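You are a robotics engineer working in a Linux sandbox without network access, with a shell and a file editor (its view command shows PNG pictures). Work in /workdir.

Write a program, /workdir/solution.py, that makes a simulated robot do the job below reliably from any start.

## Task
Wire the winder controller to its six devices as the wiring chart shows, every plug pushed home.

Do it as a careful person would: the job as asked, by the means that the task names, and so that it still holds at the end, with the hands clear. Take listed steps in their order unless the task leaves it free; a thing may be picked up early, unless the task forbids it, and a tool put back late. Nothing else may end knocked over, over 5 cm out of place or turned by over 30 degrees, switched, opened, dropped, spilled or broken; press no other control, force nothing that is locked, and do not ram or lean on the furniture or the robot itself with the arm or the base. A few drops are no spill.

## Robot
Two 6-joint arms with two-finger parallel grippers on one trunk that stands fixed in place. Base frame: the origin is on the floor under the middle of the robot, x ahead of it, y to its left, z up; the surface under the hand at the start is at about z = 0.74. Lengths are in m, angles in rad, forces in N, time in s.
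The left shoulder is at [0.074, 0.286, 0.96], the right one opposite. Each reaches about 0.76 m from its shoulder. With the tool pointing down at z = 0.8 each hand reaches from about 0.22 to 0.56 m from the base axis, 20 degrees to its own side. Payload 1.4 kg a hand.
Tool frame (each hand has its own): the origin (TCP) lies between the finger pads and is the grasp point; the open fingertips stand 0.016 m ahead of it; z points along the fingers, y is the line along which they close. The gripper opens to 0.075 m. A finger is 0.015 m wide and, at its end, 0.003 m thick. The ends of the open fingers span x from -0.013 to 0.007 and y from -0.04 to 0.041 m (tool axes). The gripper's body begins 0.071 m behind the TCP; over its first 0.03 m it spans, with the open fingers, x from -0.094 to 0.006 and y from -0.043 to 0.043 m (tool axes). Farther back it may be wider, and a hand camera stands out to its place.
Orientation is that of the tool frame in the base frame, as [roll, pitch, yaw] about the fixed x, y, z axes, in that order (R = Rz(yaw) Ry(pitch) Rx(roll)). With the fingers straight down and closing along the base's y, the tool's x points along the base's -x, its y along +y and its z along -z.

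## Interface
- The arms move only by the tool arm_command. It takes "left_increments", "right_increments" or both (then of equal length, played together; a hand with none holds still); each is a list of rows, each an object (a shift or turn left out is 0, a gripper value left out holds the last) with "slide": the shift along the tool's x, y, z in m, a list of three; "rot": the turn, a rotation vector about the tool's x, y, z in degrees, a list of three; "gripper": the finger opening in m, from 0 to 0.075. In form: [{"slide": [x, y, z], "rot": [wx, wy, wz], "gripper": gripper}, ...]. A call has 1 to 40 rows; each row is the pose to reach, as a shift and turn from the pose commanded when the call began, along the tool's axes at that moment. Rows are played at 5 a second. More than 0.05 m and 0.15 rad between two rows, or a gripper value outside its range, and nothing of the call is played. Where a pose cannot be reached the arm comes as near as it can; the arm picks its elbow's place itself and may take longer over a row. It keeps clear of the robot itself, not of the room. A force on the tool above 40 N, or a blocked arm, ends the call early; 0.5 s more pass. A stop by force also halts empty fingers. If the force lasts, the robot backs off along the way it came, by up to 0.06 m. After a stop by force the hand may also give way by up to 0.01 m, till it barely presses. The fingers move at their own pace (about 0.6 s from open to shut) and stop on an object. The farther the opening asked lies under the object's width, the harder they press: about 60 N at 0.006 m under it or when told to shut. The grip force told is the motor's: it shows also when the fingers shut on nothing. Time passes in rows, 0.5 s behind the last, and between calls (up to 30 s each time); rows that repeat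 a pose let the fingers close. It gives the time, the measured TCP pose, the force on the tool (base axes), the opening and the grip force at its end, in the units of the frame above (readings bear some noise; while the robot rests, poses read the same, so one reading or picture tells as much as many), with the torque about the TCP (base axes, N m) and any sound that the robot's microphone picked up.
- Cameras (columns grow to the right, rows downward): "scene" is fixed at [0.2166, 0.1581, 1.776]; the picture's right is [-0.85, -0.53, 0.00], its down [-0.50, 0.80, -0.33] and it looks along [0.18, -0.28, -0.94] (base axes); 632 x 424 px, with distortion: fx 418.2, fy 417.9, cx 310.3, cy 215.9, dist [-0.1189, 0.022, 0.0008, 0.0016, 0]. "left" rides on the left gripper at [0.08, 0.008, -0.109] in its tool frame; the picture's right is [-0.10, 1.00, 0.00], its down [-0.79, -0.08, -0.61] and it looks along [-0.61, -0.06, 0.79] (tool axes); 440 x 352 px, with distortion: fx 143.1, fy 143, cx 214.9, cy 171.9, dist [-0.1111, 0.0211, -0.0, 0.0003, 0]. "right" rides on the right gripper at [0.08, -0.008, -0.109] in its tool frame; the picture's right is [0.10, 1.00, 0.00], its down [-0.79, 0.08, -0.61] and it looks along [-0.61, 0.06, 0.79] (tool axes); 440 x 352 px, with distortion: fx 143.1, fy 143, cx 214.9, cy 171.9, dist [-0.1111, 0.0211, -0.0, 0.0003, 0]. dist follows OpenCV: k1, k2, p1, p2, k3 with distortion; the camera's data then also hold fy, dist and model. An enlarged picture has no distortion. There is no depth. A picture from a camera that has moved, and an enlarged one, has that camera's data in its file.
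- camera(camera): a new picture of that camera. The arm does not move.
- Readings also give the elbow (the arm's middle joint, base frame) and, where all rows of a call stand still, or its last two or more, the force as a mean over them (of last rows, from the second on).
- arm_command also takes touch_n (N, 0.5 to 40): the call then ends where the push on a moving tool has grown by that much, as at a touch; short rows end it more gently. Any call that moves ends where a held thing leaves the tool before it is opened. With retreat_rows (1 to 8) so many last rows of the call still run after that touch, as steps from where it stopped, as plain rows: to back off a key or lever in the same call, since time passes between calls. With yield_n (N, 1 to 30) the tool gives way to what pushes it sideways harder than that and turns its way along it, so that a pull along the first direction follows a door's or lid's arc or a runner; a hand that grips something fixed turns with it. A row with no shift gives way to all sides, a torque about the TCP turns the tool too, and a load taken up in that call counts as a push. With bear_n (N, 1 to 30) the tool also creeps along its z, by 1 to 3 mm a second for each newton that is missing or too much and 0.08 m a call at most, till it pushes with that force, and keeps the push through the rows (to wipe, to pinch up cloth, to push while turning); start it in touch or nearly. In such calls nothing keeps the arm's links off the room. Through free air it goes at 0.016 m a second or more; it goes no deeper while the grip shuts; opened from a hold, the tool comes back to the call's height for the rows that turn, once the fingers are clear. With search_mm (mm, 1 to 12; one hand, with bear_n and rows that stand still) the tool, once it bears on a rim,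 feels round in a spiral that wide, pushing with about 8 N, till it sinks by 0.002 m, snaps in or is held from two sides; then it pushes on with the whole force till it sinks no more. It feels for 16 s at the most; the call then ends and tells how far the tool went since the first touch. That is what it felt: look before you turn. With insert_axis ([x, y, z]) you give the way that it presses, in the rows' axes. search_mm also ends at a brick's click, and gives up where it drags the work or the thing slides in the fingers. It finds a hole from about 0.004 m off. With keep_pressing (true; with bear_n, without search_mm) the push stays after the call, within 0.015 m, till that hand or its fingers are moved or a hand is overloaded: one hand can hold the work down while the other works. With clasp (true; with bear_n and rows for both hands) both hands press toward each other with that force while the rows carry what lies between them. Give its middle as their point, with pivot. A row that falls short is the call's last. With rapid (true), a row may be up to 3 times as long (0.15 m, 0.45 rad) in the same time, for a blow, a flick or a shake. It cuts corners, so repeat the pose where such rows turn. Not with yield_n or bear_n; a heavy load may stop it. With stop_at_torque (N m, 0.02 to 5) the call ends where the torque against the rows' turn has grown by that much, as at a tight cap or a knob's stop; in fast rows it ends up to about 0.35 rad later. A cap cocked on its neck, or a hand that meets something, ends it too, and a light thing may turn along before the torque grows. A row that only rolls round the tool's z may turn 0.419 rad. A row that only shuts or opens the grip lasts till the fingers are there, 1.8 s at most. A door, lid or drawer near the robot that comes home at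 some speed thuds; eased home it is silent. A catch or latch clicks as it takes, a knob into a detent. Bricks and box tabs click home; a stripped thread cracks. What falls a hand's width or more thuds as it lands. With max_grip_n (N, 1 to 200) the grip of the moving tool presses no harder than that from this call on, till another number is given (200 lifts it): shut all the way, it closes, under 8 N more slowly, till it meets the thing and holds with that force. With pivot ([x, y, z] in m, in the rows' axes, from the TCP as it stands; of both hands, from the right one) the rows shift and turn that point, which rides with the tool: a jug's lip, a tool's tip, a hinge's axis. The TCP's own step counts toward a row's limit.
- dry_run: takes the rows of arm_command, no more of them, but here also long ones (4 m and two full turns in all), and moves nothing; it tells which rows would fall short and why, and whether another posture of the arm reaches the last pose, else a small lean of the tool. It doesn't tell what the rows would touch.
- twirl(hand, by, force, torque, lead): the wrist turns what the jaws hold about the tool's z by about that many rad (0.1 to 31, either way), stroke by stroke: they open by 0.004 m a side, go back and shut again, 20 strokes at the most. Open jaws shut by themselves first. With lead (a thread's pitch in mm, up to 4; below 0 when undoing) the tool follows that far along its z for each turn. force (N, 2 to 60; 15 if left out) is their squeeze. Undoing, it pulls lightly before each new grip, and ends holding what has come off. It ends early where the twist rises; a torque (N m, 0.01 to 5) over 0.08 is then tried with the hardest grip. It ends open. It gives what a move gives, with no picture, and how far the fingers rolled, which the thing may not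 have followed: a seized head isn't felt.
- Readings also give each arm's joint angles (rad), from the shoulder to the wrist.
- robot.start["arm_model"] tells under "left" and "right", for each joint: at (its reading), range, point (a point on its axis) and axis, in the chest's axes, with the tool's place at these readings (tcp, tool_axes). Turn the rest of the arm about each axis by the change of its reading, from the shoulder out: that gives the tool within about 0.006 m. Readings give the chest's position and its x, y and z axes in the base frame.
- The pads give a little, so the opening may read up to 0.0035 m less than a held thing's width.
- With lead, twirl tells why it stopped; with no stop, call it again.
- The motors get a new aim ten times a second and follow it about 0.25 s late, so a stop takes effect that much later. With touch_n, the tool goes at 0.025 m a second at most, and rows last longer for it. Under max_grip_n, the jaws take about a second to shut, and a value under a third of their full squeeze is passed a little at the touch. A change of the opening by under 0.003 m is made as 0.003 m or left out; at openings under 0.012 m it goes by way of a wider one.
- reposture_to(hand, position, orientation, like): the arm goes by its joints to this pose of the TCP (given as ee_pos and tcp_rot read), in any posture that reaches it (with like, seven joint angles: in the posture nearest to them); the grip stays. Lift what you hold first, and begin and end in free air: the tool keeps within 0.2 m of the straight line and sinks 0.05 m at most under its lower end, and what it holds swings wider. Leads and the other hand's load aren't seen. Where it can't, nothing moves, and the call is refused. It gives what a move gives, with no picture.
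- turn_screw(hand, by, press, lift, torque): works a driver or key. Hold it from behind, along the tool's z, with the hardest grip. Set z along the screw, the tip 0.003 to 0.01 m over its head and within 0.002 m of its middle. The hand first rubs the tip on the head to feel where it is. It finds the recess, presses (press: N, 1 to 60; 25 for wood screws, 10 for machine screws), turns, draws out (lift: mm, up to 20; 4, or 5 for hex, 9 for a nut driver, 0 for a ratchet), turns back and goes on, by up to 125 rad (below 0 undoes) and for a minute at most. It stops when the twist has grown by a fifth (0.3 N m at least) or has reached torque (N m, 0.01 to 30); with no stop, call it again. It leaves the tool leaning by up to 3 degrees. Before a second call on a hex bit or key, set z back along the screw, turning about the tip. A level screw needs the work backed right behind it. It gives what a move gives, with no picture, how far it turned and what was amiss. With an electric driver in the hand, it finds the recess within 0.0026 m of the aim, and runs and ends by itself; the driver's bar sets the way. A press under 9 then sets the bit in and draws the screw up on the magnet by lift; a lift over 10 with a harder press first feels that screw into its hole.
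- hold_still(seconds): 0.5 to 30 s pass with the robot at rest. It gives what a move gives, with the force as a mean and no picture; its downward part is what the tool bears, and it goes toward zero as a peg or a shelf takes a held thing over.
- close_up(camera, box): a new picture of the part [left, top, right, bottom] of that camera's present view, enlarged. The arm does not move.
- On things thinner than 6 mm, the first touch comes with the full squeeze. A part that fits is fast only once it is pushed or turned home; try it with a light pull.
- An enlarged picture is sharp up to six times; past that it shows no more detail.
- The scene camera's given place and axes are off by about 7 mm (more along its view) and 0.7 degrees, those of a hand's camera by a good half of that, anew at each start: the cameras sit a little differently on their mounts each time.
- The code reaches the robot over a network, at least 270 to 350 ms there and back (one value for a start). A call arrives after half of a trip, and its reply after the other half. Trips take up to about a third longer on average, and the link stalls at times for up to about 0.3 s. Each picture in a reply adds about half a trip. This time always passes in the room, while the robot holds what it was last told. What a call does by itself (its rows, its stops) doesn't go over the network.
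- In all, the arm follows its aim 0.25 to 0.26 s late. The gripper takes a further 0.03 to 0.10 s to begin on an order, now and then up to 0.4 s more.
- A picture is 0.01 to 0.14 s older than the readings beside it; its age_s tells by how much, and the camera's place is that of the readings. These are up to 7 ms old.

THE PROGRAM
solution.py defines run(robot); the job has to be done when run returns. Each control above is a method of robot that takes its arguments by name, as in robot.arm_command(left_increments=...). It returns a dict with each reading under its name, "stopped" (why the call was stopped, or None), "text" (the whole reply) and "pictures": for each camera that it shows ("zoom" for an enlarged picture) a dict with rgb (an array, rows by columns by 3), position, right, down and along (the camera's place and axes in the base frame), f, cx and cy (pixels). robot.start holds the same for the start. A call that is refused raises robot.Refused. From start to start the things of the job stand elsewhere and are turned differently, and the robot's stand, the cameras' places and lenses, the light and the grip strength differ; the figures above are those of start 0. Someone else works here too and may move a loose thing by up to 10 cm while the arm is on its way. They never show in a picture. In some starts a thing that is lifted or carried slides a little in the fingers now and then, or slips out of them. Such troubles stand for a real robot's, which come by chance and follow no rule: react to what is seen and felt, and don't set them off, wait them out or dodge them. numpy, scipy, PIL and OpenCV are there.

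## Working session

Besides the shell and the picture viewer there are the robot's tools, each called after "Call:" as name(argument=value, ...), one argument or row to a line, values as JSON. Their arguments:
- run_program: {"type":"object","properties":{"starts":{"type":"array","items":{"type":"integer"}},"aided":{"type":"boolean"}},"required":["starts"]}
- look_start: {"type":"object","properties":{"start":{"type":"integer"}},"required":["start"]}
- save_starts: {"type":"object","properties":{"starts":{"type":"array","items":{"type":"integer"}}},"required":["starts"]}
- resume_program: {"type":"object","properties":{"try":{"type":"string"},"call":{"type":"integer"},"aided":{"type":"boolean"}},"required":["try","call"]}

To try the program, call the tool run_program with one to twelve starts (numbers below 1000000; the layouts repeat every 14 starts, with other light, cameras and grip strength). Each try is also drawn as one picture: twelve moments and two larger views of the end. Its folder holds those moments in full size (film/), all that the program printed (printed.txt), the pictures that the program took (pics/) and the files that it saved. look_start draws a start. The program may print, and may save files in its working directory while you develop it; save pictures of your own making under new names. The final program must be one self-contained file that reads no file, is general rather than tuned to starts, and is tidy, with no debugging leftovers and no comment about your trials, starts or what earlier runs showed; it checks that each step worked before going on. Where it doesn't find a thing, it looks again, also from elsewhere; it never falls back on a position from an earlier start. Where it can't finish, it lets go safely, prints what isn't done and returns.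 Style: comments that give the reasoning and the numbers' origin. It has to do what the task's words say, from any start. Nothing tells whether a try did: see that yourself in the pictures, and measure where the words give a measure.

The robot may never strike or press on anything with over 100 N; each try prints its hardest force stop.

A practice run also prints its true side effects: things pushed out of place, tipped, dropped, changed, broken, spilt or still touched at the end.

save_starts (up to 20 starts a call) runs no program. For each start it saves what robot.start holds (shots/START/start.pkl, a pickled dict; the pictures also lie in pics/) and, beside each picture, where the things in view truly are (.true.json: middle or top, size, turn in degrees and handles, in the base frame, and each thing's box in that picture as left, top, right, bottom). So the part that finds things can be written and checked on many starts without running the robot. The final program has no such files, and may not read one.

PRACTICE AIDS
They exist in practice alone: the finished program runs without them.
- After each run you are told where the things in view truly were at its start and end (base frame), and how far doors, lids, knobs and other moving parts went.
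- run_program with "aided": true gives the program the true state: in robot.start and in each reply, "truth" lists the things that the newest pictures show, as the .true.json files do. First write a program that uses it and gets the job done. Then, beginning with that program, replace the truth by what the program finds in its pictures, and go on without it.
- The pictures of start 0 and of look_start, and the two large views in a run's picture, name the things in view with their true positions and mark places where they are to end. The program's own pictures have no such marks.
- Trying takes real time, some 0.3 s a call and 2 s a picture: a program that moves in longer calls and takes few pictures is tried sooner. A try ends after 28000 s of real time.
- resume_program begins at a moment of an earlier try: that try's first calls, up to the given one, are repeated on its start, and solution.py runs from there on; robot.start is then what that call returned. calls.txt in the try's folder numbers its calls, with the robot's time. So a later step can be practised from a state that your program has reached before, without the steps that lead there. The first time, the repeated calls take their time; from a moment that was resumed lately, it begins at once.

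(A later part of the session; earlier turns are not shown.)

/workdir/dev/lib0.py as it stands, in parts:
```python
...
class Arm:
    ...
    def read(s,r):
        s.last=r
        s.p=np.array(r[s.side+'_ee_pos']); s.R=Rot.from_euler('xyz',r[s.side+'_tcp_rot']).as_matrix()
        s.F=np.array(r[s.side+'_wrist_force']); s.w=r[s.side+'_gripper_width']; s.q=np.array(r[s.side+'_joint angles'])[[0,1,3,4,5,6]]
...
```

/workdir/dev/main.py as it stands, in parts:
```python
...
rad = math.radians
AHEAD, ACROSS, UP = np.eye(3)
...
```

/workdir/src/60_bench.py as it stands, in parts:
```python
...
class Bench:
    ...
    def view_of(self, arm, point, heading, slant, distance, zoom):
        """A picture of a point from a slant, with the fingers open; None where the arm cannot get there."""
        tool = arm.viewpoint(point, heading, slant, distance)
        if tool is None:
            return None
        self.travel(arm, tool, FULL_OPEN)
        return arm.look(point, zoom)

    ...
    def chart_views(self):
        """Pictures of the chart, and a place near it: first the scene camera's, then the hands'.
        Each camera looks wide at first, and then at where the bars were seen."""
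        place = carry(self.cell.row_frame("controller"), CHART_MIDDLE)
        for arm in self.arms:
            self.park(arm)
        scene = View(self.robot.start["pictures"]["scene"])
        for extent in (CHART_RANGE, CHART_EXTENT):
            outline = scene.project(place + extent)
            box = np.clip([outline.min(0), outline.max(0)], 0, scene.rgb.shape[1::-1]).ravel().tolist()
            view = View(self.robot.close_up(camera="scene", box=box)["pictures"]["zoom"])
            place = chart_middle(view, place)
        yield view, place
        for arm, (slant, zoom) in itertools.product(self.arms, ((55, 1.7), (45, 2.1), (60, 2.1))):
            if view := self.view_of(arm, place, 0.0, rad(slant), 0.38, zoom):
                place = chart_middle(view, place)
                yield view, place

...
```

```bash
cd /workdir && python - <<'EOF'
p='src/60_bench.py'
s=open(p).read()
old="""            if view := self.view_of(arm, place, 0.0, rad(slant), 0.38, zoom):
"""
new="""            # The lower rows are the nearer and take more of the picture, so it is centred a row lower.
            if view := self.view_of(arm, place - 0.03 * UP, 0.0, rad(slant), 0.38, zoom):
"""
assert old in s
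open(p,'w').write(s.replace(old,new))
EOF
sh dev/build.sh; cp dev/full.py solution.py; cat dev/full.py; cat dev/lg.sh; cat src/70_hands.py
```

```text
import sys
sys.path.insert(0,'/workdir/dev')
from devrun import *
def run(robot):
    robot=rec.Rec(robot); rec.quiet()
    J=Job(robot); J.work(); ck.save(J,'end')
    print('wiring right' if J.wiring==WIRING else ('WIRING WRONG',J.wiring))
#!/bin/sh
grep -v "rank\|checkpoint" /workdir/runs/$1/log.txt | sed 's/    \[view \([0-9]*\) .*/[v\1]/' | tr '\n' '\r' | sed 's/\]\r\[v/ /g; s/\(\[v[0-9 ]*\]\)\r/\1 /g' | tr '\r' '\n' | sed 's/  */ /g' | cut -c1-${2:-200}
# ---- Handling a lead -----------------------------------------------------------------------
PIN_LENGTH = PIN_TIP - NUT_FRONT
PLUG_WIDTH = 0.0135, 0.0165                        # the 16 mm barrel reads 15; a cord caught beside it adds 2.5
CORD_WIDTH = 0.001, 0.0055                         # the pads give, so the 4.4 mm cord reads less
IN_HAND_SPREAD = np.array([0.004, 0.0007, 0.002, 0.1, 0.03])     # flat pads leave a plug free in their plane only
TWISTS = np.radians([0, 6, 12, 6, 0, -6, -12, -6])
BEFORE_FACE = -0.008                               # from here the camera sees both the pin and the hole
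# Limits of the depth as read: a canted pin wedges at 4 to 6 mm, and one that is short of its catch is 8 mm in.
ON_RIM, WEDGED, HOME = 0.0025, 0.007, 0.0098
BESIDE_HOLE = 0.0045                               # a pin in the hole reads at most 3 mm off its axis
# How far a plug may seem to stand out: half way to one short of its catch, or less if it was not heard to snap in.
MOST_OUT, MOST_OUT_UNHEARD = 0.002, 0.001
HELD_BACK = 0.025                                  # a pull of 8 N holds the hand back this far; a free one errs by 10 mm
# Ways to draw a lead off the controller before it is lifted: distances before the face, and heights over the bench.
# Lifted at the wall, it would jam under the seated plugs; behind it, in the crack under the housing.
OFF_THE_FRONT = (0.2, 0.1), (0.22, 0.3)
OFF_THE_BACK = (-0.2, 0.035), (-0.2, 0.04), (-0.2, 0.045), (-0.13, 0.15), (-0.1, 0.25)


class Push:
    """A held plug on its way into a socket. Depths are those of the pin's tip inside the face.

    A cant of two degrees jams the pin against any push that the arm can give. The soft wrist tips by
    that much for each 7 mm that its aim lies beyond the pin, so the aim only ever sweeps up from
    behind, while the force comes from winding up the joints. Twisting to and fro frees the rest.
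    """

    def __init__(self, arm, socket, held, roll):
        self.arm, self.socket, self.held, self.roll = arm, socket, held, roll
        self.aside = np.zeros(3)                   # how far off the hole's middle the pin is to meet the face

    def tool_at(self, depth, twist=0.0):
        return seat(self.socket) @ back_by(PIN_LENGTH - np.asarray(depth)) @ rolled(self.roll + twist) @ inverse(self.held)

    @property
    def tip(self):
        return carry(inverse(self.socket) @ self.arm.tool @ self.held, PIN_TIP * AHEAD)

    @property
    def depth(self):
        """As the motors read it, which is too deep by 0.4 mm for each newton of push."""
        return self.tip[0]

    def past(self, depth):
        """Whether the pin is that deep in the hole, and has not merely slid along the face."""
        return self.depth > depth and norm(self.tip[1:]) < BESIDE_HOLE

    def bear(self, depths, forces=0.0, twisting=False, aside=0.0, slope=0.0):
        """Adds rows that aim at these depths and bear along the socket, or on a slope down from it, with these forces."""
        depths, forces = np.broadcast_arrays(depths, forces)
        free = twisting * TWISTS[self.arm.room(self.tool_at(ON_RIM, TWISTS)) > 0.02]
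        twists = np.clip(np.resize(TWISTS, len(depths)), free.min(initial=0), free.max(initial=0))
        path = self.arm.solve(shifted(self.tool_at(depths, twists), aside))
        self.arm.add(path, winding=self.arm.winding(path, self.held[:3, 3], np.outer(forces, self.socket[:3, 0] - slope * UP)))

    def enter(self):
        """Takes bearings just before the face till the pin is near the hole, then sets it in with a light push.

        The aim never goes back: joints that reverse would take up their friction, each in its own time.
        """
        for _ in range(4):
            self.bear(np.clip(self.depth, [-0.005, -0.003], 0.0), aside=self.aside)
            self.arm.play()
            STATE(self, "before")  # dbg
            self.arm.take_bearings()
            if norm((self.tip - self.aside @ self.socket[:3, :3])[1:]) < BESIDE_HOLE:
                break
        self.bear(np.clip(self.depth, [-0.0005, 0.0015, 0.0015], 0.0015), aside=self.aside)
        self.bear(np.linspace(0.001, 0.003, 9), np.minimum(np.arange(3, 12), 8), twisting=True, aside=self.aside)

    def drive(self, depth):
        """Pushes on from a depth, ever harder; tells whether the plug was heard to snap in."""
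        for force, least in ((24, ON_RIM), (29, WEDGED), (33, HOME)):      # the robot stops at 40 N
            end = np.clip(depth + 0.002, 0.01, PIN_LENGTH)
            self.bear(np.linspace(depth, end, 13), force * np.minimum(np.linspace(0.45, 1.4, 13), 1), twisting=True)
            self.bear([end, end], [10, 3])         # eased off, the depth reads true
            self.arm.play()
            STATE(self, f"drive {force}")  # dbg
            if "snap" in self.arm.heard or not self.past(least):
                break
            depth = self.depth - 0.002
        # A pin that slid away over the face will slide the same way again: from farther back, that takes it over the hole.
        if self.depth < ON_RIM:
            self.aside -= 0.0015 * self.socket[:3, 1:3] @ unit(self.tip[1:])
        return "snap" in self.arm.heard

    def withdraw(self, forces=(2, 6, 12), slope=0.0):
        """Draws the pin out, pulling harder as long as it sticks; tells whether it came."""
        for force in forces:
            self.bear([self.depth - 0.003], np.linspace(0, -force, 9), twisting=True, slope=slope)
            self.arm.play()
            STATE(self, f"pull {force}")  # dbg
            if self.depth < -0.002:
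                return True
        return False


class Hands(Bench):
    """Taking, laying and plugging in. Each of these checks itself, and raises Trouble if it didn't work."""

    def pinch(self, arm, tool, grasp, widths, up):
        """Goes down to a grasp's pose and shuts the fingers."""
        # The fingers narrow while their tips are still above any cord that lies alongside, so as not to catch it.
        above = shifted(tool, max(0.0, grasp.depth - 0.001) * up)
        arm.follow([shifted(tool, 0.02 * up), above, above], grasp.opening, step=0.01)
        arm.play()
        short = (arm.tool - above)[:3, 3] @ up
        if short < 0.005:
            arm.grip(grasp.narrow)
            arm.follow([shifted(tool, -0.001 * up)] * 3)
            arm.grip(0.0)
            arm.play()
        print("  down", np.round((arm.tool - tool)[:3, 3] * 1000, 1), f"short {short * 1000:.1f} width {arm.width * 1000:.1f}", arm.hitch or "")  # dbg
        if not widths[0] < arm.width < widths[1]:
            DEBUG(arm.look(tool[:3, 3], 2), "bad grip")  # dbg
            self.let_go(arm, up)
            raise Trouble("the fingers were held up" if short >= 0.005 else "the fingers shut on the wrong thing")

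    def lift(self, arm, lying, grasp, widths):
        """Takes what lies on the bench with this frame, and draws the hand back the way it came."""
        up = lying[:3, :3] @ grasp.way
        self.pinch(arm, lying @ grasp.take, grasp, widths, up)
        arm.follow([shifted(arm.end, norm(HOVER) * up)], step=0.02)

    def take_plug(self, arm, colour, plug, grasp):
        """Picks a plug up and gives its frame in the tool's."""
        self.travel(arm, hovering(plug, grasp), 0.045)
        view = arm.look(plug[:3, 3], 3.5)
        self.note_plugs(view)
        DEBUG(view, "hover", plug=(view.plugs[colour] or [plug])[0])  # dbg
        near = [other for other in view.plugs[colour] if alike(plug, other)]
        if not near:
            raise Trouble(f"the {colour} plug is no longer where it was seen")
        print("  plug", np.round(near[0][:3, 3] * 1000, 1), "moved", np.round((near[0] - plug)[:3, 3] * 1000, 1))  # dbg
        self.lift(arm, near[0], grasp, PLUG_WIDTH)
        self.lying[colour] = [other for other in self.lying[colour] if other is not near[0]]
        return inverse(grasp.hold)

    def take_cord(self, arm, colour, stretch, grasp):
        """Picks a cord up at a straight stretch."""
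        self.travel(arm, hovering(stretch, grasp), max(0.045, grasp.opening))
        view = arm.look(stretch[:3, 3], 2.5)
        DEBUG(view, "cord", plug=stretch)  # dbg
        # A cord that is draped over another is higher than was assumed, and so was seen some way off its place.
        points = cord_points(view, colour, self.hidden(view))
        seen = straight_stretch(points, min(points, key=lambda point: norm(point - stretch[:3, 3]), default=stretch[:3, 3]))
        if seen is None or gap(seen, stretch)[0] > 0.03 or abs(seen[:3, 0] @ stretch[:3, 0]) < 0.9:
            raise Trouble(f"the {colour} cord is no longer where it was seen")
        self.lift(arm, shifted(stretch, seen[:3, 3] - stretch[:3, 3]), grasp, CORD_WIDTH)

    @staticmethod
    def held_plug(view, colour, held):
        """How a plug truly lies in the fingers: its frame in the tool's, and the share of its edges that bear this out."""
        if view.width < PLUG_WIDTH[0]:
            raise Trouble(f"the {colour} plug slipped out of the fingers")
        expected = view.tool @ held
        plug, share = fit_plug(view, expected, expected, IN_HAND_SPREAD)
        if share < 0.75:                           # it may have slid or tipped, farther than a fit reaches
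            slides = np.array(list(itertools.product(np.arange(-0.016, 0.0161, 0.002), [0], np.arange(-0.008, 0.0081, 0.002))))
            plugs = (expected @ pose(turn(ACROSS, np.radians(np.arange(-60, 61, 6)))[:, None], slides)).reshape(-1, 4, 4)
            starts = plugs[np.argsort(-plug_likeness(view, colour, plugs))[:24:3]]
            other, more = max((fit_plug(view, start, start, IN_HAND_SPREAD) for start in starts), key=lambda fit: fit[1])
            if more > max(0.7, share + 0.1):
                plug, share = other, more
            print(f"  other fit {more:.2f}")  # dbg
        moved = inverse(expected) @ plug  # dbg
        print("  in hand", np.round(moved[:3, 3] * 1000, 1), np.round(np.degrees(turn_vector(moved[:3, :3])), 1), f"{share:.2f}", view.width)  # dbg
        return inverse(view.tool) @ plug, share

    @staticmethod
    def let_go(arm, way):
        """Opens the fingers with no load on them, and draws the hand back."""
        arm.follow([arm.end] * 2)
        arm.grip(0.028)
        arm.follow([shifted(arm.end, 0.045 * way)], step=0.02)

    def put_down(self, arm, held, plug, tether=None):
        """Lays the held plug on the bench and lets go of it."""
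        tool = plug @ inverse(held)
        self.travel(arm, shifted(tool, HOVER), held=held, tether=tether)
        arm.follow([shifted(tool, 0.002 * UP)], step=0.015)
        self.let_go(arm, UP)
        arm.arrive()

    def move_lead(self, arm, tool, held, step):
        """Takes a held lead as near to a pose as the arm allows; a pose that has no room is left out."""
        tool, cost = eased(arm, tool)
        print("  lay", np.round(tool[:3, 3], 3), f"{cost:.1f}") if cost else None  # dbg
        if cost < 50 and self.fixed().clearance(tool, hand_points(arm, arm.width)) > 0.01:
            self.travel(arm, tool, held=held, step=step)

    def draw_out(self, arm, colour, length, top, held):
        """Lifts a lead out from under other cords till it hangs, and on to the top pose. One that is caught is
        slackened and pulled from elsewhere, and in the end put back."""
        start, to_controller = arm.end, inverse(self.cell.row_frame("controller"))
        beyond, side, _ = carry(to_controller, start[:3, 3])
        cord = carry(to_controller, self.cords[colour])
        at_wall = ((cord[:, 0] > -0.06) & (np.abs(cord[:, 1]) < 0.22)).any()
        way = OFF_THE_BACK if beyond > 0.04 else OFF_THE_FRONT
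        pulls = [(way if at_wall or beyond > 0.04 else (), side), (way, side + math.copysign(0.12, side)), (OFF_THE_FRONT, -side / 2)]
        # A plugged-in lead that spans this one rides up on its far plug, and slips off within 0.17 m.
        clear = 0.17 if self.seated else 0.05
        for way, side in pulls:
            tool = start
            for back, height in way:
                tool = pose(start[:3, :3], flat(self.before_controller(back, side)) + (BENCH_Z + min(height, length)) * UP)
                self.move_lead(arm, tool, held, 0.025)
                if arm.hitch and arm.play():       # a stop has left the command unsure, and here the lead is slack again
                    arm.take_bearings()
            for tool, step in ((hoisted(arm, tool, tool[:3, 3], length, clear), 0.04), (top, 0.025)):
                self.move_lead(arm, tool, held, step)
                aim = arm.end
                free = arm.play() and gap(arm.tool, aim)[0] < HELD_BACK
                print("  hoist", np.round(aim[:3, 3], 3), np.round((arm.tool - aim)[:3, 3] * 1000), arm.force, arm.width, arm.hitch or "")  # dbg
                if not free:
                    break
            else:
                return arm.take_bearings()
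        self.travel(arm, start, held=held)
        arm.follow([shifted(start, -0.6 * HOVER)])
        self.let_go(arm, UP)
        arm.arrive()
        raise Caught(f"the {colour} lead is caught")

    def lay(self, arm, colour, length, spot, end, held):
        """Draws a lead out, and lays it down on top of the others.

        The plug at that length from the hand touches down on the spot; the hand ends at the end pose.
        """
        top = hoisted(arm, end, spot, length)
        self.draw_out(arm, colour, length, top, held)
        # The hand comes down in an arc round the spot, with the lead nearly taut: slack would topple the plug any way round.
        away, radius = flat(end[:3, 3] - spot), 0.92 * length
        out = 0.7 * min(radius, norm(away))
        halfway = flat(spot) + out * unit(away) + (BENCH_Z + math.sqrt(radius ** 2 - out ** 2)) * UP
        self.move_lead(arm, shifted(top, -0.035 * UP), held, 0.015)
        self.move_lead(arm, pose(between(top, end, 0.5)[:3, :3], halfway), held, 0.035)
        self.travel(arm, end, held=held, step=0.03)

    def insert(self, arm, colour, name, held, tether):
        """Pushes the held plug home and lets go of it."""
        push = Push(arm, self.socket(name), held, push_cost(arm, self.socket(name), inverse(held), self.fixed())[1])
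        self.travel(arm, push.tool_at(PIN_LENGTH - LEAD_IN), held=held, tether=tether)
        for _ in range(4):
            arm.follow([push.tool_at(BEFORE_FACE)], step=0.0125)
            view = arm.look(push.socket[:3, 3], 4)
            if gap(view.tool, push.tool_at(BEFORE_FACE))[0] > HELD_BACK + 0.01:
                raise Caught(f"the {colour} lead does not reach its socket")
            push.held, share = self.held_plug(view, colour, push.held)
            seen, score = fit_socket(view, name[0], push.socket, view.tool @ push.held)
            print("  socket", np.round((inverse(push.socket) @ seen)[:3, 3] * 1000, 1), f"{score:.2f}", "depth", round(push.depth * 1000, 1))  # dbg
            DEBUG(view, "near", plug=view.tool @ push.held, socket=seen)  # dbg
            if score > 0.7:
                push.socket = seen
            elif share < 0.6:
                raise Trouble(f"the {colour} plug has shifted in the fingers")
            home = push.tool_at(PIN_LENGTH)
            if min(arm.room(home), self.fixed().clearance(home, hand_points(arm, arm.width))) < 0:
                raise Trouble(f"the {colour} plug cannot be pushed home as it is held")
            # After a large correction the pin's place is looked at once more.
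            if gap(view.tool, push.tool_at(BEFORE_FACE))[1] > rad(6):
                continue
            push.enter()
            snapped = push.drive(0.001)
            if snapped or push.past(HOME) or not push.withdraw():
                self.seated[name] = colour
                if not snapped:
                    self.unsure[name] = MOST_OUT_UNHEARD
                return self.leave(push)
            # With a run-up, every joint has taken up its friction by the time of the next look.
            arm.follow([push.tool_at(-0.024)], step=0.01)
        raise Trouble(f"the {colour} plug did not go home")

    def leave(self, push):
        """Takes the load off a plug that is in its socket, and lets go of it."""
        push.bear([min(push.depth + 0.001, PIN_LENGTH)])
        self.let_go(push.arm, -push.arm.end[:3, 2])

    def take_seated(self, arm, name, grasp, out):
        """Takes hold of a plug that stands so far out of its socket."""
        roll = push_cost(arm, self.socket(name), grasp.hold, self.fixed())[1]
        plug = seat(self.socket(name)) @ back_by(out)
        up = (plug @ rolled(roll))[:3, 2]
        self.travel(arm, shifted(plug @ rolled(roll) @ grasp.hold, 0.04 * up), 0.045)
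        view = arm.look(plug[:3, 3], 3.5)
        seen, score = fit_socket(view, name[0], self.socket(name), plug)
        DEBUG(view, "again", plug=plug, socket=seen)  # dbg
        socket = seen if score > 0.7 else self.socket(name)
        plug = seat(socket) @ back_by(out) @ rolled(roll)
        self.pinch(arm, plug @ grasp.hold, grasp, PLUG_WIDTH, up)
        return Push(arm, socket, inverse(arm.tool) @ plug, roll)

    def push_again(self, arm, name, grasp, out):
        push = self.take_seated(arm, name, grasp, out)
        push.drive(PIN_LENGTH - out - 0.002)
        self.leave(push)

    def unplug(self, arm, name, grasp):
        """Pulls a plug out of its socket and gives its frame in the tool's."""
        self.unsure[name] = MOST_OUT
        push = self.take_seated(arm, name, grasp, 0.0)
        # Set free, the wound-up wrist swings back by 5 mm a newton and a third as far down: hence small steps, and upward.
        if not push.withdraw((16, 19, 22, 25, 28, 32), slope=0.35):
            self.leave(push)
            raise Trouble(f"the {self.seated[name]} plug did not come out")
        del self.seated[name], self.unsure[name]
        arm.follow([shifted(push.tool_at(PIN_LENGTH - LEAD_IN), 0.03 * UP)], step=0.015)
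        if arm.play():
            arm.take_bearings()
        return push.held
```

Call:
run_program(
  starts=[109,110],
)

```text
start 109: the program ran to its end; ended at 696 s after 251 calls; force stops 0; side effects: none; picture: runs/039_start109/film.png
truly, at the start (base frame, m): orange lead middle [0.35, -0.031, 0.743]; orange plug middle [0.352, 0.203, 0.748], turned -1.0 degrees; orange plug middle [0.348, -0.265, 0.748], turned 179.0 degrees; purple lead middle [0.501, -0.166, 0.744]; purple plug middle [0.541, 0.064, 0.748], turned -8.0 degrees; purple plug middle [0.459, -0.397, 0.748], turned 170.0 degrees; yellow lead middle [0.39, -0.166, 0.743]; yellow plug middle [0.392, 0.068, 0.748], turned -1.0 degrees; yellow plug middle [0.387, -0.4, 0.748], turned 180.0 degrees; red lead middle [0.295, -0.1, 0.743]; red plug middle [0.304, 0.134, 0.748], turned -2.0 degrees; red plug middle [0.286, -0.333, 0.748], turned 178.0 degrees; blue lead middle [0.522, -0.028, 0.743]; blue plug middle [0.483, 0.203, 0.748], turned 9.0 degrees; blue plug middle [0.558, -0.258, 0.748], turned -171.0 degrees; white lead middle [0.434, -0.069, 0.743]
truly, at the end (base frame, m): orange lead middle [0.375, 0.04, 0.759]; orange plug middle [0.335, 0.223, 0.781], turned -1.0 degrees; orange plug middle [0.554, -0.01, 0.782], turned -90.0 degrees; purple lead middle [0.411, 0.028, 0.759]; purple plug middle [0.425, 0.224, 0.782], turned 0.0 degrees; purple plug middle [0.554, -0.07, 0.782], turned -90.0 degrees; yellow lead middle [0.445, 0.084, 0.761]; yellow plug middle [0.554, 0.05, 0.782], turned -89.0 degrees; yellow plug middle [0.515, 0.223, 0.782], turned -1.0 degrees; red lead middle [0.378, -0.258, 0.76]; red plug middle [0.335, -0.424, 0.782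], turned -180.0 degrees; red plug middle [0.554, -0.25, 0.782], turned -91.0 degrees; blue lead middle [0.41, -0.244, 0.759]; blue plug middle [0.425, -0.424, 0.782], turned -179.0 degrees; blue plug middle [0.553, -0.19, 0.782], turned -90.0 degrees; white lead middle [0.456, -0.235, 0.763]

start 110: the program ran to its end; ended at 787 s after 284 calls; force stops 1, the hardest at 40 N; side effects: none; picture: runs/039_start110/film.png
truly, at the start (base frame, m): orange lead middle [0.279, 0.027, 0.744]; orange plug middle [0.298, 0.26, 0.748], turned -4.0 degrees; orange plug middle [0.246, -0.204, 0.749], turned 169.0 degrees; purple lead middle [0.379, -0.101, 0.743]; purple plug middle [0.356, 0.132, 0.748], turned 6.0 degrees; purple plug middle [0.401, -0.334, 0.748], turned -174.0 degrees; yellow lead middle [0.264, -0.093, 0.743]; yellow plug middle [0.273, 0.139, 0.748], turned -4.0 degrees; yellow plug middle [0.27, -0.326, 0.748], turned 176.0 degrees; red lead middle [0.205, -0.051, 0.743]; red plug middle [0.212, 0.183, 0.748], turned -2.0 degrees; red plug middle [0.197, -0.284, 0.748], turned 178.0 degrees; blue lead middle [0.426, -0.09, 0.743]; blue plug middle [0.395, 0.142, 0.748], turned 8.0 degrees; blue plug middle [0.457, -0.322, 0.748], turned -172.0 degrees; white lead middle [0.332, -0.079, 0.743]
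truly, at the end (base frame, m): orange lead middle [0.273, 0.093, 0.759]; orange plug middle [0.235, 0.274, 0.782], turned 0.0 degrees; orange plug middle [0.454, 0.04, 0.782], turned -89.0 degrees; purple lead middle [0.311, 0.078, 0.76]; purple plug middle [0.325, 0.274, 0.782], turned 0.0 degrees; purple plug middle [0.454, -0.02, 0.782], turned -90.0 degrees; yellow lead middle [0.343, 0.134, 0.761]; yellow plug middle [0.454, 0.1, 0.783], turned -91.0 degrees; yellow plug middle [0.415, 0.274, 0.782], turned -1.0 degrees; red lead middle [0.278, -0.213, 0.763]; red plug middle [0.454, -0.2, 0.782], turned 92.0 degrees; red plug middle [0.235, -0.374, 0.782], turned 180.0 degrees; blue lead middle [0.315, -0.189, 0.759]; blue plug middle [0.325, -0.374, 0.782], turned -180.0 degrees; blue plug middle [0.454, -0.14, 0.782], turned -90.0 degrees; white lead middle [0.357, -0.186, 0.759]
```

```bash
cd /workdir; for r in 039_start109 039_start110; do echo == $r; sh dev/lg.sh $r 170 | awk '!/^ (plug|down|in hand|socket|before|other|seen|hoist)/'; cat runs/$r/printed.txt | tail -3; done
```

```text
== 039_start109
survey: misfit 0.60 {'controller': [0.56, -0.103, -0.011, -0.001], 'right': [0.411, -0.442, -1.585, -0.006], 'left': [0.418, 0.238, 1.57, -0.004]}
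[v0] chart ['yellow', 'orange', 'purple', 'white', 'blue', 'red'] [0.61 0.92 0.69 0.66 0.84 0.72] 1.0
chart at [ 0.136 -0.012 0.067] -8
[v1 2] seen {}
Connection blue right cost 4.2 [ 40. -15. 0.] False ('right', 1) [0.476 0.197] 100 spot [0.2965 0.0798 0.7483] None t 59.5
 drive 24: tip [ 2.9 -2.6 -0.6] rot [-0.8 1. 0.1] F [-6. -0.5 1.3] 
 drive 29: tip [ 2.6 -3.1 -1. ] rot [-1. 0.9 0.2] F [-3.2 -5.5 0.6] 
 pull 2: tip [-8.5 2. -3.9] rot [0.1 2.1 0.4] F [ 0. 5.8 -2.5] 
 drive 24: tip [13.9 -0. 1.9] rot [-0.2 -1.4 -0.2] F [-1.8 2.3 -1. ] snap 
[v6 7] seen {'blue': [([0.326, -0.071, 0.749], 37)]}
Connection blue right cost 0.6 [35. 0. 0.] False ('controller', 4) [ 0.326 -0.071] 37 spot None None t 129.8
 drive 24: tip [11.5 0.7 1.4] rot [-0. 0.8 0. ] F [1.2 1.1 1.6] snap 
[v10 11] seen {}
Connection red right cost 0.0 [35. 0. 0.] False ('right', 2) [0.297 0.136] 87 spot [0.3117 0.0996 0.7483] None t 161.7
 drive 24: tip [12.2 0.3 1. ] rot [ 0.2 -0.3 -0.8] F [-1.2 -5.2 0.8] snap 
[v14 15] seen {'red': [([0.328, 0.043, 0.749], 91)]}
Connection red right cost 0.5 [35. 0. 0.] False ('controller', 5) [0.328 0.043] 91 spot None None t 205.2
 drive 24: tip [6.2 0.1 3. ] rot [-0.1 0.9 0.2] F [-8.3 -2.5 3.6] 
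 drive 29: tip [11.6 0.6 1.9] rot [-0.2 0.1 0.1] F [-2.3 -0.3 1.7] snap 
[v18 19] seen {}
Connection white right cost 0.5 [35. 0. 0.] False ('right', 0) [0.433 0.162] 75 spot [0.296 0.0398 0.7483] None t 244.8
 drive 24: tip [13.5 -0.4 0.1] rot [ 0.4 -0.6 -0.9] F [ 0. -8.1 -2.1] snap 
[v22 23] seen {'white': [([0.334, 0.005, 0.749], 115)]}
Connection white right cost 0.9 [35. 0. 0.] False ('controller', 3) [0.334 0.005] 115 spot None None t 292.9
 drive 24: tip [7.8 0.5 3.9] rot [0.4 0.7 0.2] F [-4.4 -3.1 0.6] 
 drive 29: tip [10. 0.5 4.9] rot [ 0.6 0.4 -0.1] F [-0.2 -0.1 -2.5] 
 pull 2: tip [7.5 1.7 3.5] rot [ 0.2 -0.2 -0.2] F [ 5.9 2.8 -2.1] 
 pull 6: tip [-26.5 2.2 -20.8] rot [-0.9 6.2 1.4] F [ 5.5 2.4 -2.2] 
 drive 24: tip [12.3 0.7 2. ] rot [ 0.8 -0.2 0.1] F [ 0.5 0.1 -0.6] snap 
[v27 28] seen {}
Connection orange right cost 9.7 [35. 0. 0.] False ('left', 0) [0.347 0.204] 89 spot [ 0.488 -0.2423 0.7483] None t 351.1
 drive 24: tip [15.5 0.3 0.5] rot [ 0. -0.7 0.4] F [ 8.1 -6.6 -1.3] snap 
[v31 32] seen {'orange': [([0.429, -0.231, 0.749], -68)]}
Connection orange right cost 9.6 [35. 0. 0.] False ('left', 0) [0.328 0.222] 90 spot [ 0.3973 -0.3013 0.7483] ('left', 0) t 394.6
 pull 16: tip [ 4.2 -0.7 -2.5] rot [ 0.6 0.7 -0.4] F [-0.3 9. -0.2] 
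 pull 19: tip [-67.8 -22.3 -27.1] rot [ 1.8 12.3 -6.6] F [-1.8 0.8 1.6] pop 
 drive 24: tip [-1.7 -1.4 3. ] rot [ 0.6 2.4 -0.4] F [-7.1 0.9 1.9] 
 pull 2: tip [-9.5 -3.6 3.2] rot [-0.6 0.4 -0.6] F [-5.6 4.3 1.1] 
 drive 24: tip [4.8 0.2 0.5] rot [ 0.7 1.4 -0.1] F [ 4.9 -5.7 2.2] 
 drive 29: tip [8.2 0.1 2.8] rot [-0.3 0.6 0.3] F [ 6.5 -5.7 -4. ] snap 
[v37 38] seen {'orange': [([0.388, -0.241, 0.749], -75)]}
Connection orange right cost 2.8 [35. 0. 0.] False ('controller', 1) [ 0.388 -0.241] -75 spot None None t 469.6
 drive 24: tip [12.7 -0.8 1.2] rot [ 1. 0.3 -0.4] F [-0.8 -0.7 -0.7] snap 
[v41 42] seen {}
Connection purple right cost 14.9 [40. -8. 0.] False ('left', 1) [0.52 0.069] 41 spot [ 0.2937 -0.1802 0.7483] None t 501.6
 drive 24: tip [12.2 0.6 -0.1] rot [-0.3 -0.4 0.6] F [-8.2 4.8 -1.2] 
 drive 29: tip [16.2 0.5 0.8] rot [-1. -0.4 0.3] F [ 2.5 -3.2 -2.8] snap 
[v45 46] seen {'purple': [([0.251, -0.183, 0.749], -141)]}
Connection purple left cost 5.2 [40. 0. 0.] False ('controller', 2) [ 0.251 -0.183] -141 spot None None t 551.4
 drive 24: tip [16.5 0.9 1.6] rot [-0.3 -1.2 0.5] F [ 9.7 -11.6 -2.1] snap 
[v49 50] seen {}
Connection yellow right cost 18.6 [35. 8. 0.] False ('left', 2) [ 0.374 -0.403] -90 spot [ 0.2939 -0.1602 0.7483] None t 590.0
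 drive 24: tip [15.5 1.8 -0.6] rot [-0.1 -1.1 0.8] F [ 3.2 -4.4 -1.6] snap 
[v53 54] seen {'yellow': [([0.258, -0.124, 0.749], -160)]}
Connection yellow left cost 3.1 [35. 0. 0.] False ('controller', 0) [ 0.258 -0.124] -160 spot None None t 637.3
 drive 24: tip [13.3 0.7 0.6] rot [ 0.4 -0.7 0.6] F [ 4.9 -5.8 -0.1] snap 
[v57] inspect {('controller', 1): [-1.0], ('controller', 2): [-0.8], ('controller', 0): [-0.7]}
[v58] inspect {('controller', 4): [0.5], ('controller', 5): [-1.1], ('controller', 3): [-0.9]}
[v59] inspect {('right', 1): [0.2], ('right', 2): [0.3], ('right', 0): [0.5]}
[v60] inspect {('left', 0): [1.1], ('left', 1): [-0.5], ('left', 2): [0.4]}
All twelve plugs are home.
wiring right
== 039_start110
survey: misfit 0.68 {'controller': [0.479, -0.054, -0.005, -0.007], 'right': [0.331, -0.393, -1.578, -0.007], 'left': [0.335, 0.288, 1.573, -0.003]}
[v0] chart ['yellow', 'orange', 'purple', 'white', 'blue', 'red'] [0.52 0.93 0.75 0.72 0.82 0.77] 1.0
chart at [ 0.133 -0.1 0.067] -20
[v1 2] seen {}
Connection blue right cost 2.8 [35. 0. 0.] False ('right', 1) [0.404 0.137] 98 spot [0.3196 0.1269 0.7483] None t 60.7
 drive 24: tip [11.7 0.8 1.7] rot [-0.3 -1.1 0.4] F [-4.4 -3. 2.6] snap 
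[v5 6] seen {'blue': [([0.263, 0.085, 0.751], 105)]}
Connection blue right cost 0.2 [35. 0. 0.] False ('controller', 4) [0.263 0.085] 105 spot None None t 112.2
 drive 24: tip [ 7.5 -0.2 2. ] rot [-0.1 0.8 -0.1] F [-4.3 -2.5 -1.9] snap 
[v9 10] seen {}
Connection white right cost 0.5 [35. 0. 0.] False ('right', 0) [0.316 0.153] 92 spot [0.3046 0.127 0.7483] None t 148.7
 drive 24: tip [11.5 0.8 1.6] rot [-0.2 -0.8 -0. ] F [-2.4 1.4 -0.6] snap 
[v13 14] seen {'white': [([0.34, 0.081, 0.75], 98)]}
Connection white right cost 0.2 [35. 0. 0.] False ('controller', 3) [0.34 0.081] 98 spot None None t 191.5
 drive 24: tip [ 9.9 -2.2 0.3] rot [ 0.5 0.8 -0.1] F [-5.1 -1.3 0.8] snap 
[v17 18] seen {}
Connection red right cost 2.7 [29. 8. 0.] False ('right', 2) [0.223 0.183] 87 spot [0.3346 0.1268 0.7483] None t 225.8
Trouble: the right hand was stopped on its way: row 12 (row 12: the arm would meet the robot's body; short by 0.006 m and 0.0 rad)
[v19 20] seen {}
Connection yellow right cost 11.4 [40. 0. 0.] False ('left', 2) [0.285 0.14 ] 85 spot [ 0.3779 -0.2533 0.7483] None t 239.9
 lay [0.26 0.243 1.04 ] 0.2
Trouble: the yellow plug slipped out of the fingers
[v22 23] seen {}
Connection orange right cost 9.7 [35. 0. 0.] False ('left', 0) [0.311 0.259] 96 spot [ 0.3781 -0.2133 0.7483] None t 283.0
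 drive 24: tip [12.3 0.5 0.8] rot [ 0.4 -0.7 0.6] F [-8.7 3.1 -2.6] snap 
[v26 27] seen {'orange': [([0.326, -0.186, 0.749], -74)]}
Connection orange left cost 5.6 [35. 0. 0.] False ('controller', 1) [ 0.326 -0.186] -74 spot None None t 328.2
 drive 24: tip [5.2 2.8 3.6] rot [0.5 0.6 0.2] F [-3. -1.7 0.7] 
 pull 2: tip [-9.1 0. -7.5] rot [ 0.6 2.1 -0.9] F [-4.2 3.7 1.3] 
 drive 24: tip [5.1 1.8 2.5] rot [0.7 0.2 0.1] F [-0.4 -3.8 0.8] 
 drive 29: tip [5.1 3. 2.7] rot [1.2 1. 0.2] F [-1. -3.4 1.7] 
 pull 2: tip [-8.2 0.3 -7.5] rot [ 0.9 2.1 -0.8] F [-4.8 5.1 1.1] 
 drive 24: tip [12.8 -0.3 0.7] rot [-0.5 -0.8 0.4] F [ 5.6 -6.7 -3.8] 
 drive 29: tip [15.6 -0.3 0.7] rot [-0.2 -0.9 0.2] F [ 3.7 -6.3 -1. ] snap 
[v32 33] seen {}
Connection purple right cost 9.6 [35. 0. 0.] False ('left', 1) [0.364 0.126] 90 spot [ 0.3929 -0.2534 0.7483] None t 403.2
 drive 24: tip [14. 0.6 1.3] rot [ 0.3 -0.9 0.4] F [ 8.4 -7. 0.1] snap 
[v36 37] seen {'purple': [([0.381, -0.191, 0.748], -72)]}
Connection purple right cost 2.4 [35. 8. 12.] False ('controller', 2) [ 0.381 -0.191] -72 spot None None t 452.2
 drive 24: tip [10.1 -0.5 0. ] rot [-0.2 0.1 -0.3] F [-7.6 -6. 1.3] snap 
[v40 41] seen {}
Connection yellow right cost 13.8 [35. 0. 0.] False ('left', 2) [ 0.28 -0.32] -85 spot [ 0.3929 -0.2534 0.7483] None t 482.7
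 drive 24: tip [13.3 1.7 1.2] rot [ 0.2 -0.4 0.7] F [ 7.6 -4.5 -1.1] snap 
[v44 45] seen {'yellow': [([0.374, -0.191, 0.749], -88)]}
Connection yellow left cost 1.2 [35. 0. 0.] False ('controller', 0) [ 0.374 -0.191] -88 spot None None t 524.5
 drive 24: tip [12.7 1.1 11. ] rot [-0.3 -1.5 0.7] F [-1.8 -1.3 1.8] 
 pull 2: tip [-1.7 -0.2 -6.1] rot [ 0.2 1.6 -0.8] F [-5.5 3.5 1.6] 
 pull 6: tip [-35.6 1.8 -21.5] rot [ 1.4 6. -2.2] F [-3.3 2.1 0.5] 
 drive 24: tip [12.5 0.5 2. ] rot [ 0.9 -0.5 0.6] F [ 2. -3.4 -1.7] 
 drive 29: tip [14.1 0.4 1.2] rot [ 1. -0.1 0.6] F [-2.7 -0.4 -1. ] 
 drive 33: tip [15.8 0.5 1.9] rot [7.1 0.2 0.6] F [-3.3 0.1 1.5] stopped in row 14 (left hand): the force on the tool passed its limit 
[v49 50 51] inspect {('controller', 0): [1.6, 1.6, 1.7]}
 drive 24: tip [12.9 -0. 0. ] rot [-0.4 -0.8 0.6] F [ 1.4 -3.4 -1.9] snap 
[v53] inspect {('controller', 0): [-0.9]}
[v54 55 56 57] seen {}
Connection red right cost 16.3 [ 22. -22. 0.] False ('right', 2) [ 0.205 -0.286] -90 spot [0.3943 0.0666 0.7483] None t 623.4
 drive 24: tip [12.6 0.6 1.4] rot [-0.1 -0.1 -0.5] F [-1.2 -4.2 2.2] snap 
[v60 61] seen {'red': [([0.396, 0.02, 0.748], 17)]}
Connection red right cost 11.2 [29. 0. 0.] False ('right', 2) [ 0.241 -0.376] -90 spot [0.2592 0.0472 0.7483] ('right', 2) t 672.3
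 pull 16: tip [-40. -0.2 -14.3] rot [ 0.1 13.7 3. ] F [-0.8 3.3 -0.5] pop 
 drive 24: tip [13.4 0. 0.5] rot [-0.1 -0.3 -0.7] F [-1.3 -1.8 -0.5] snap 
[v64 65] seen {'red': [([0.255, 0.016, 0.75], 65)]}
Connection red right cost 0.8 [40. 0. 0.] False ('controller', 5) [0.255 0.016] 65 spot None None t 719.5
[v67] Trouble: the fingers were held up
[v68 69] seen {'red': [([0.256, 0.009, 0.749], 65)]}
Connection red right cost 9.9 [35. 8. 12.] False ('controller', 5) [0.256 0.009] 65 spot None None t 737.8
 drive 24: tip [ 8.4 -0.1 0.6] rot [ 0.4 0.6 -0.3] F [-4.3 -1.5 1.3] snap 
[v72] inspect {('controller', 4): [-0.8], ('controller', 3): [-0.5], ('controller', 5): [-0.9]}
[v73] inspect {('controller', 1): [-0.5], ('controller', 2): [-0.6], ('controller', 0): [-0.8]}
[v74] inspect {('left', 0): [0.0], ('left', 1): [-0.4], ('left', 2): [0.2]}
[v75] inspect {('right', 1): [0.1], ('right', 0): [0.3], ('right', 2): [-0.1]}
All twelve plugs are home.
wiring right
```

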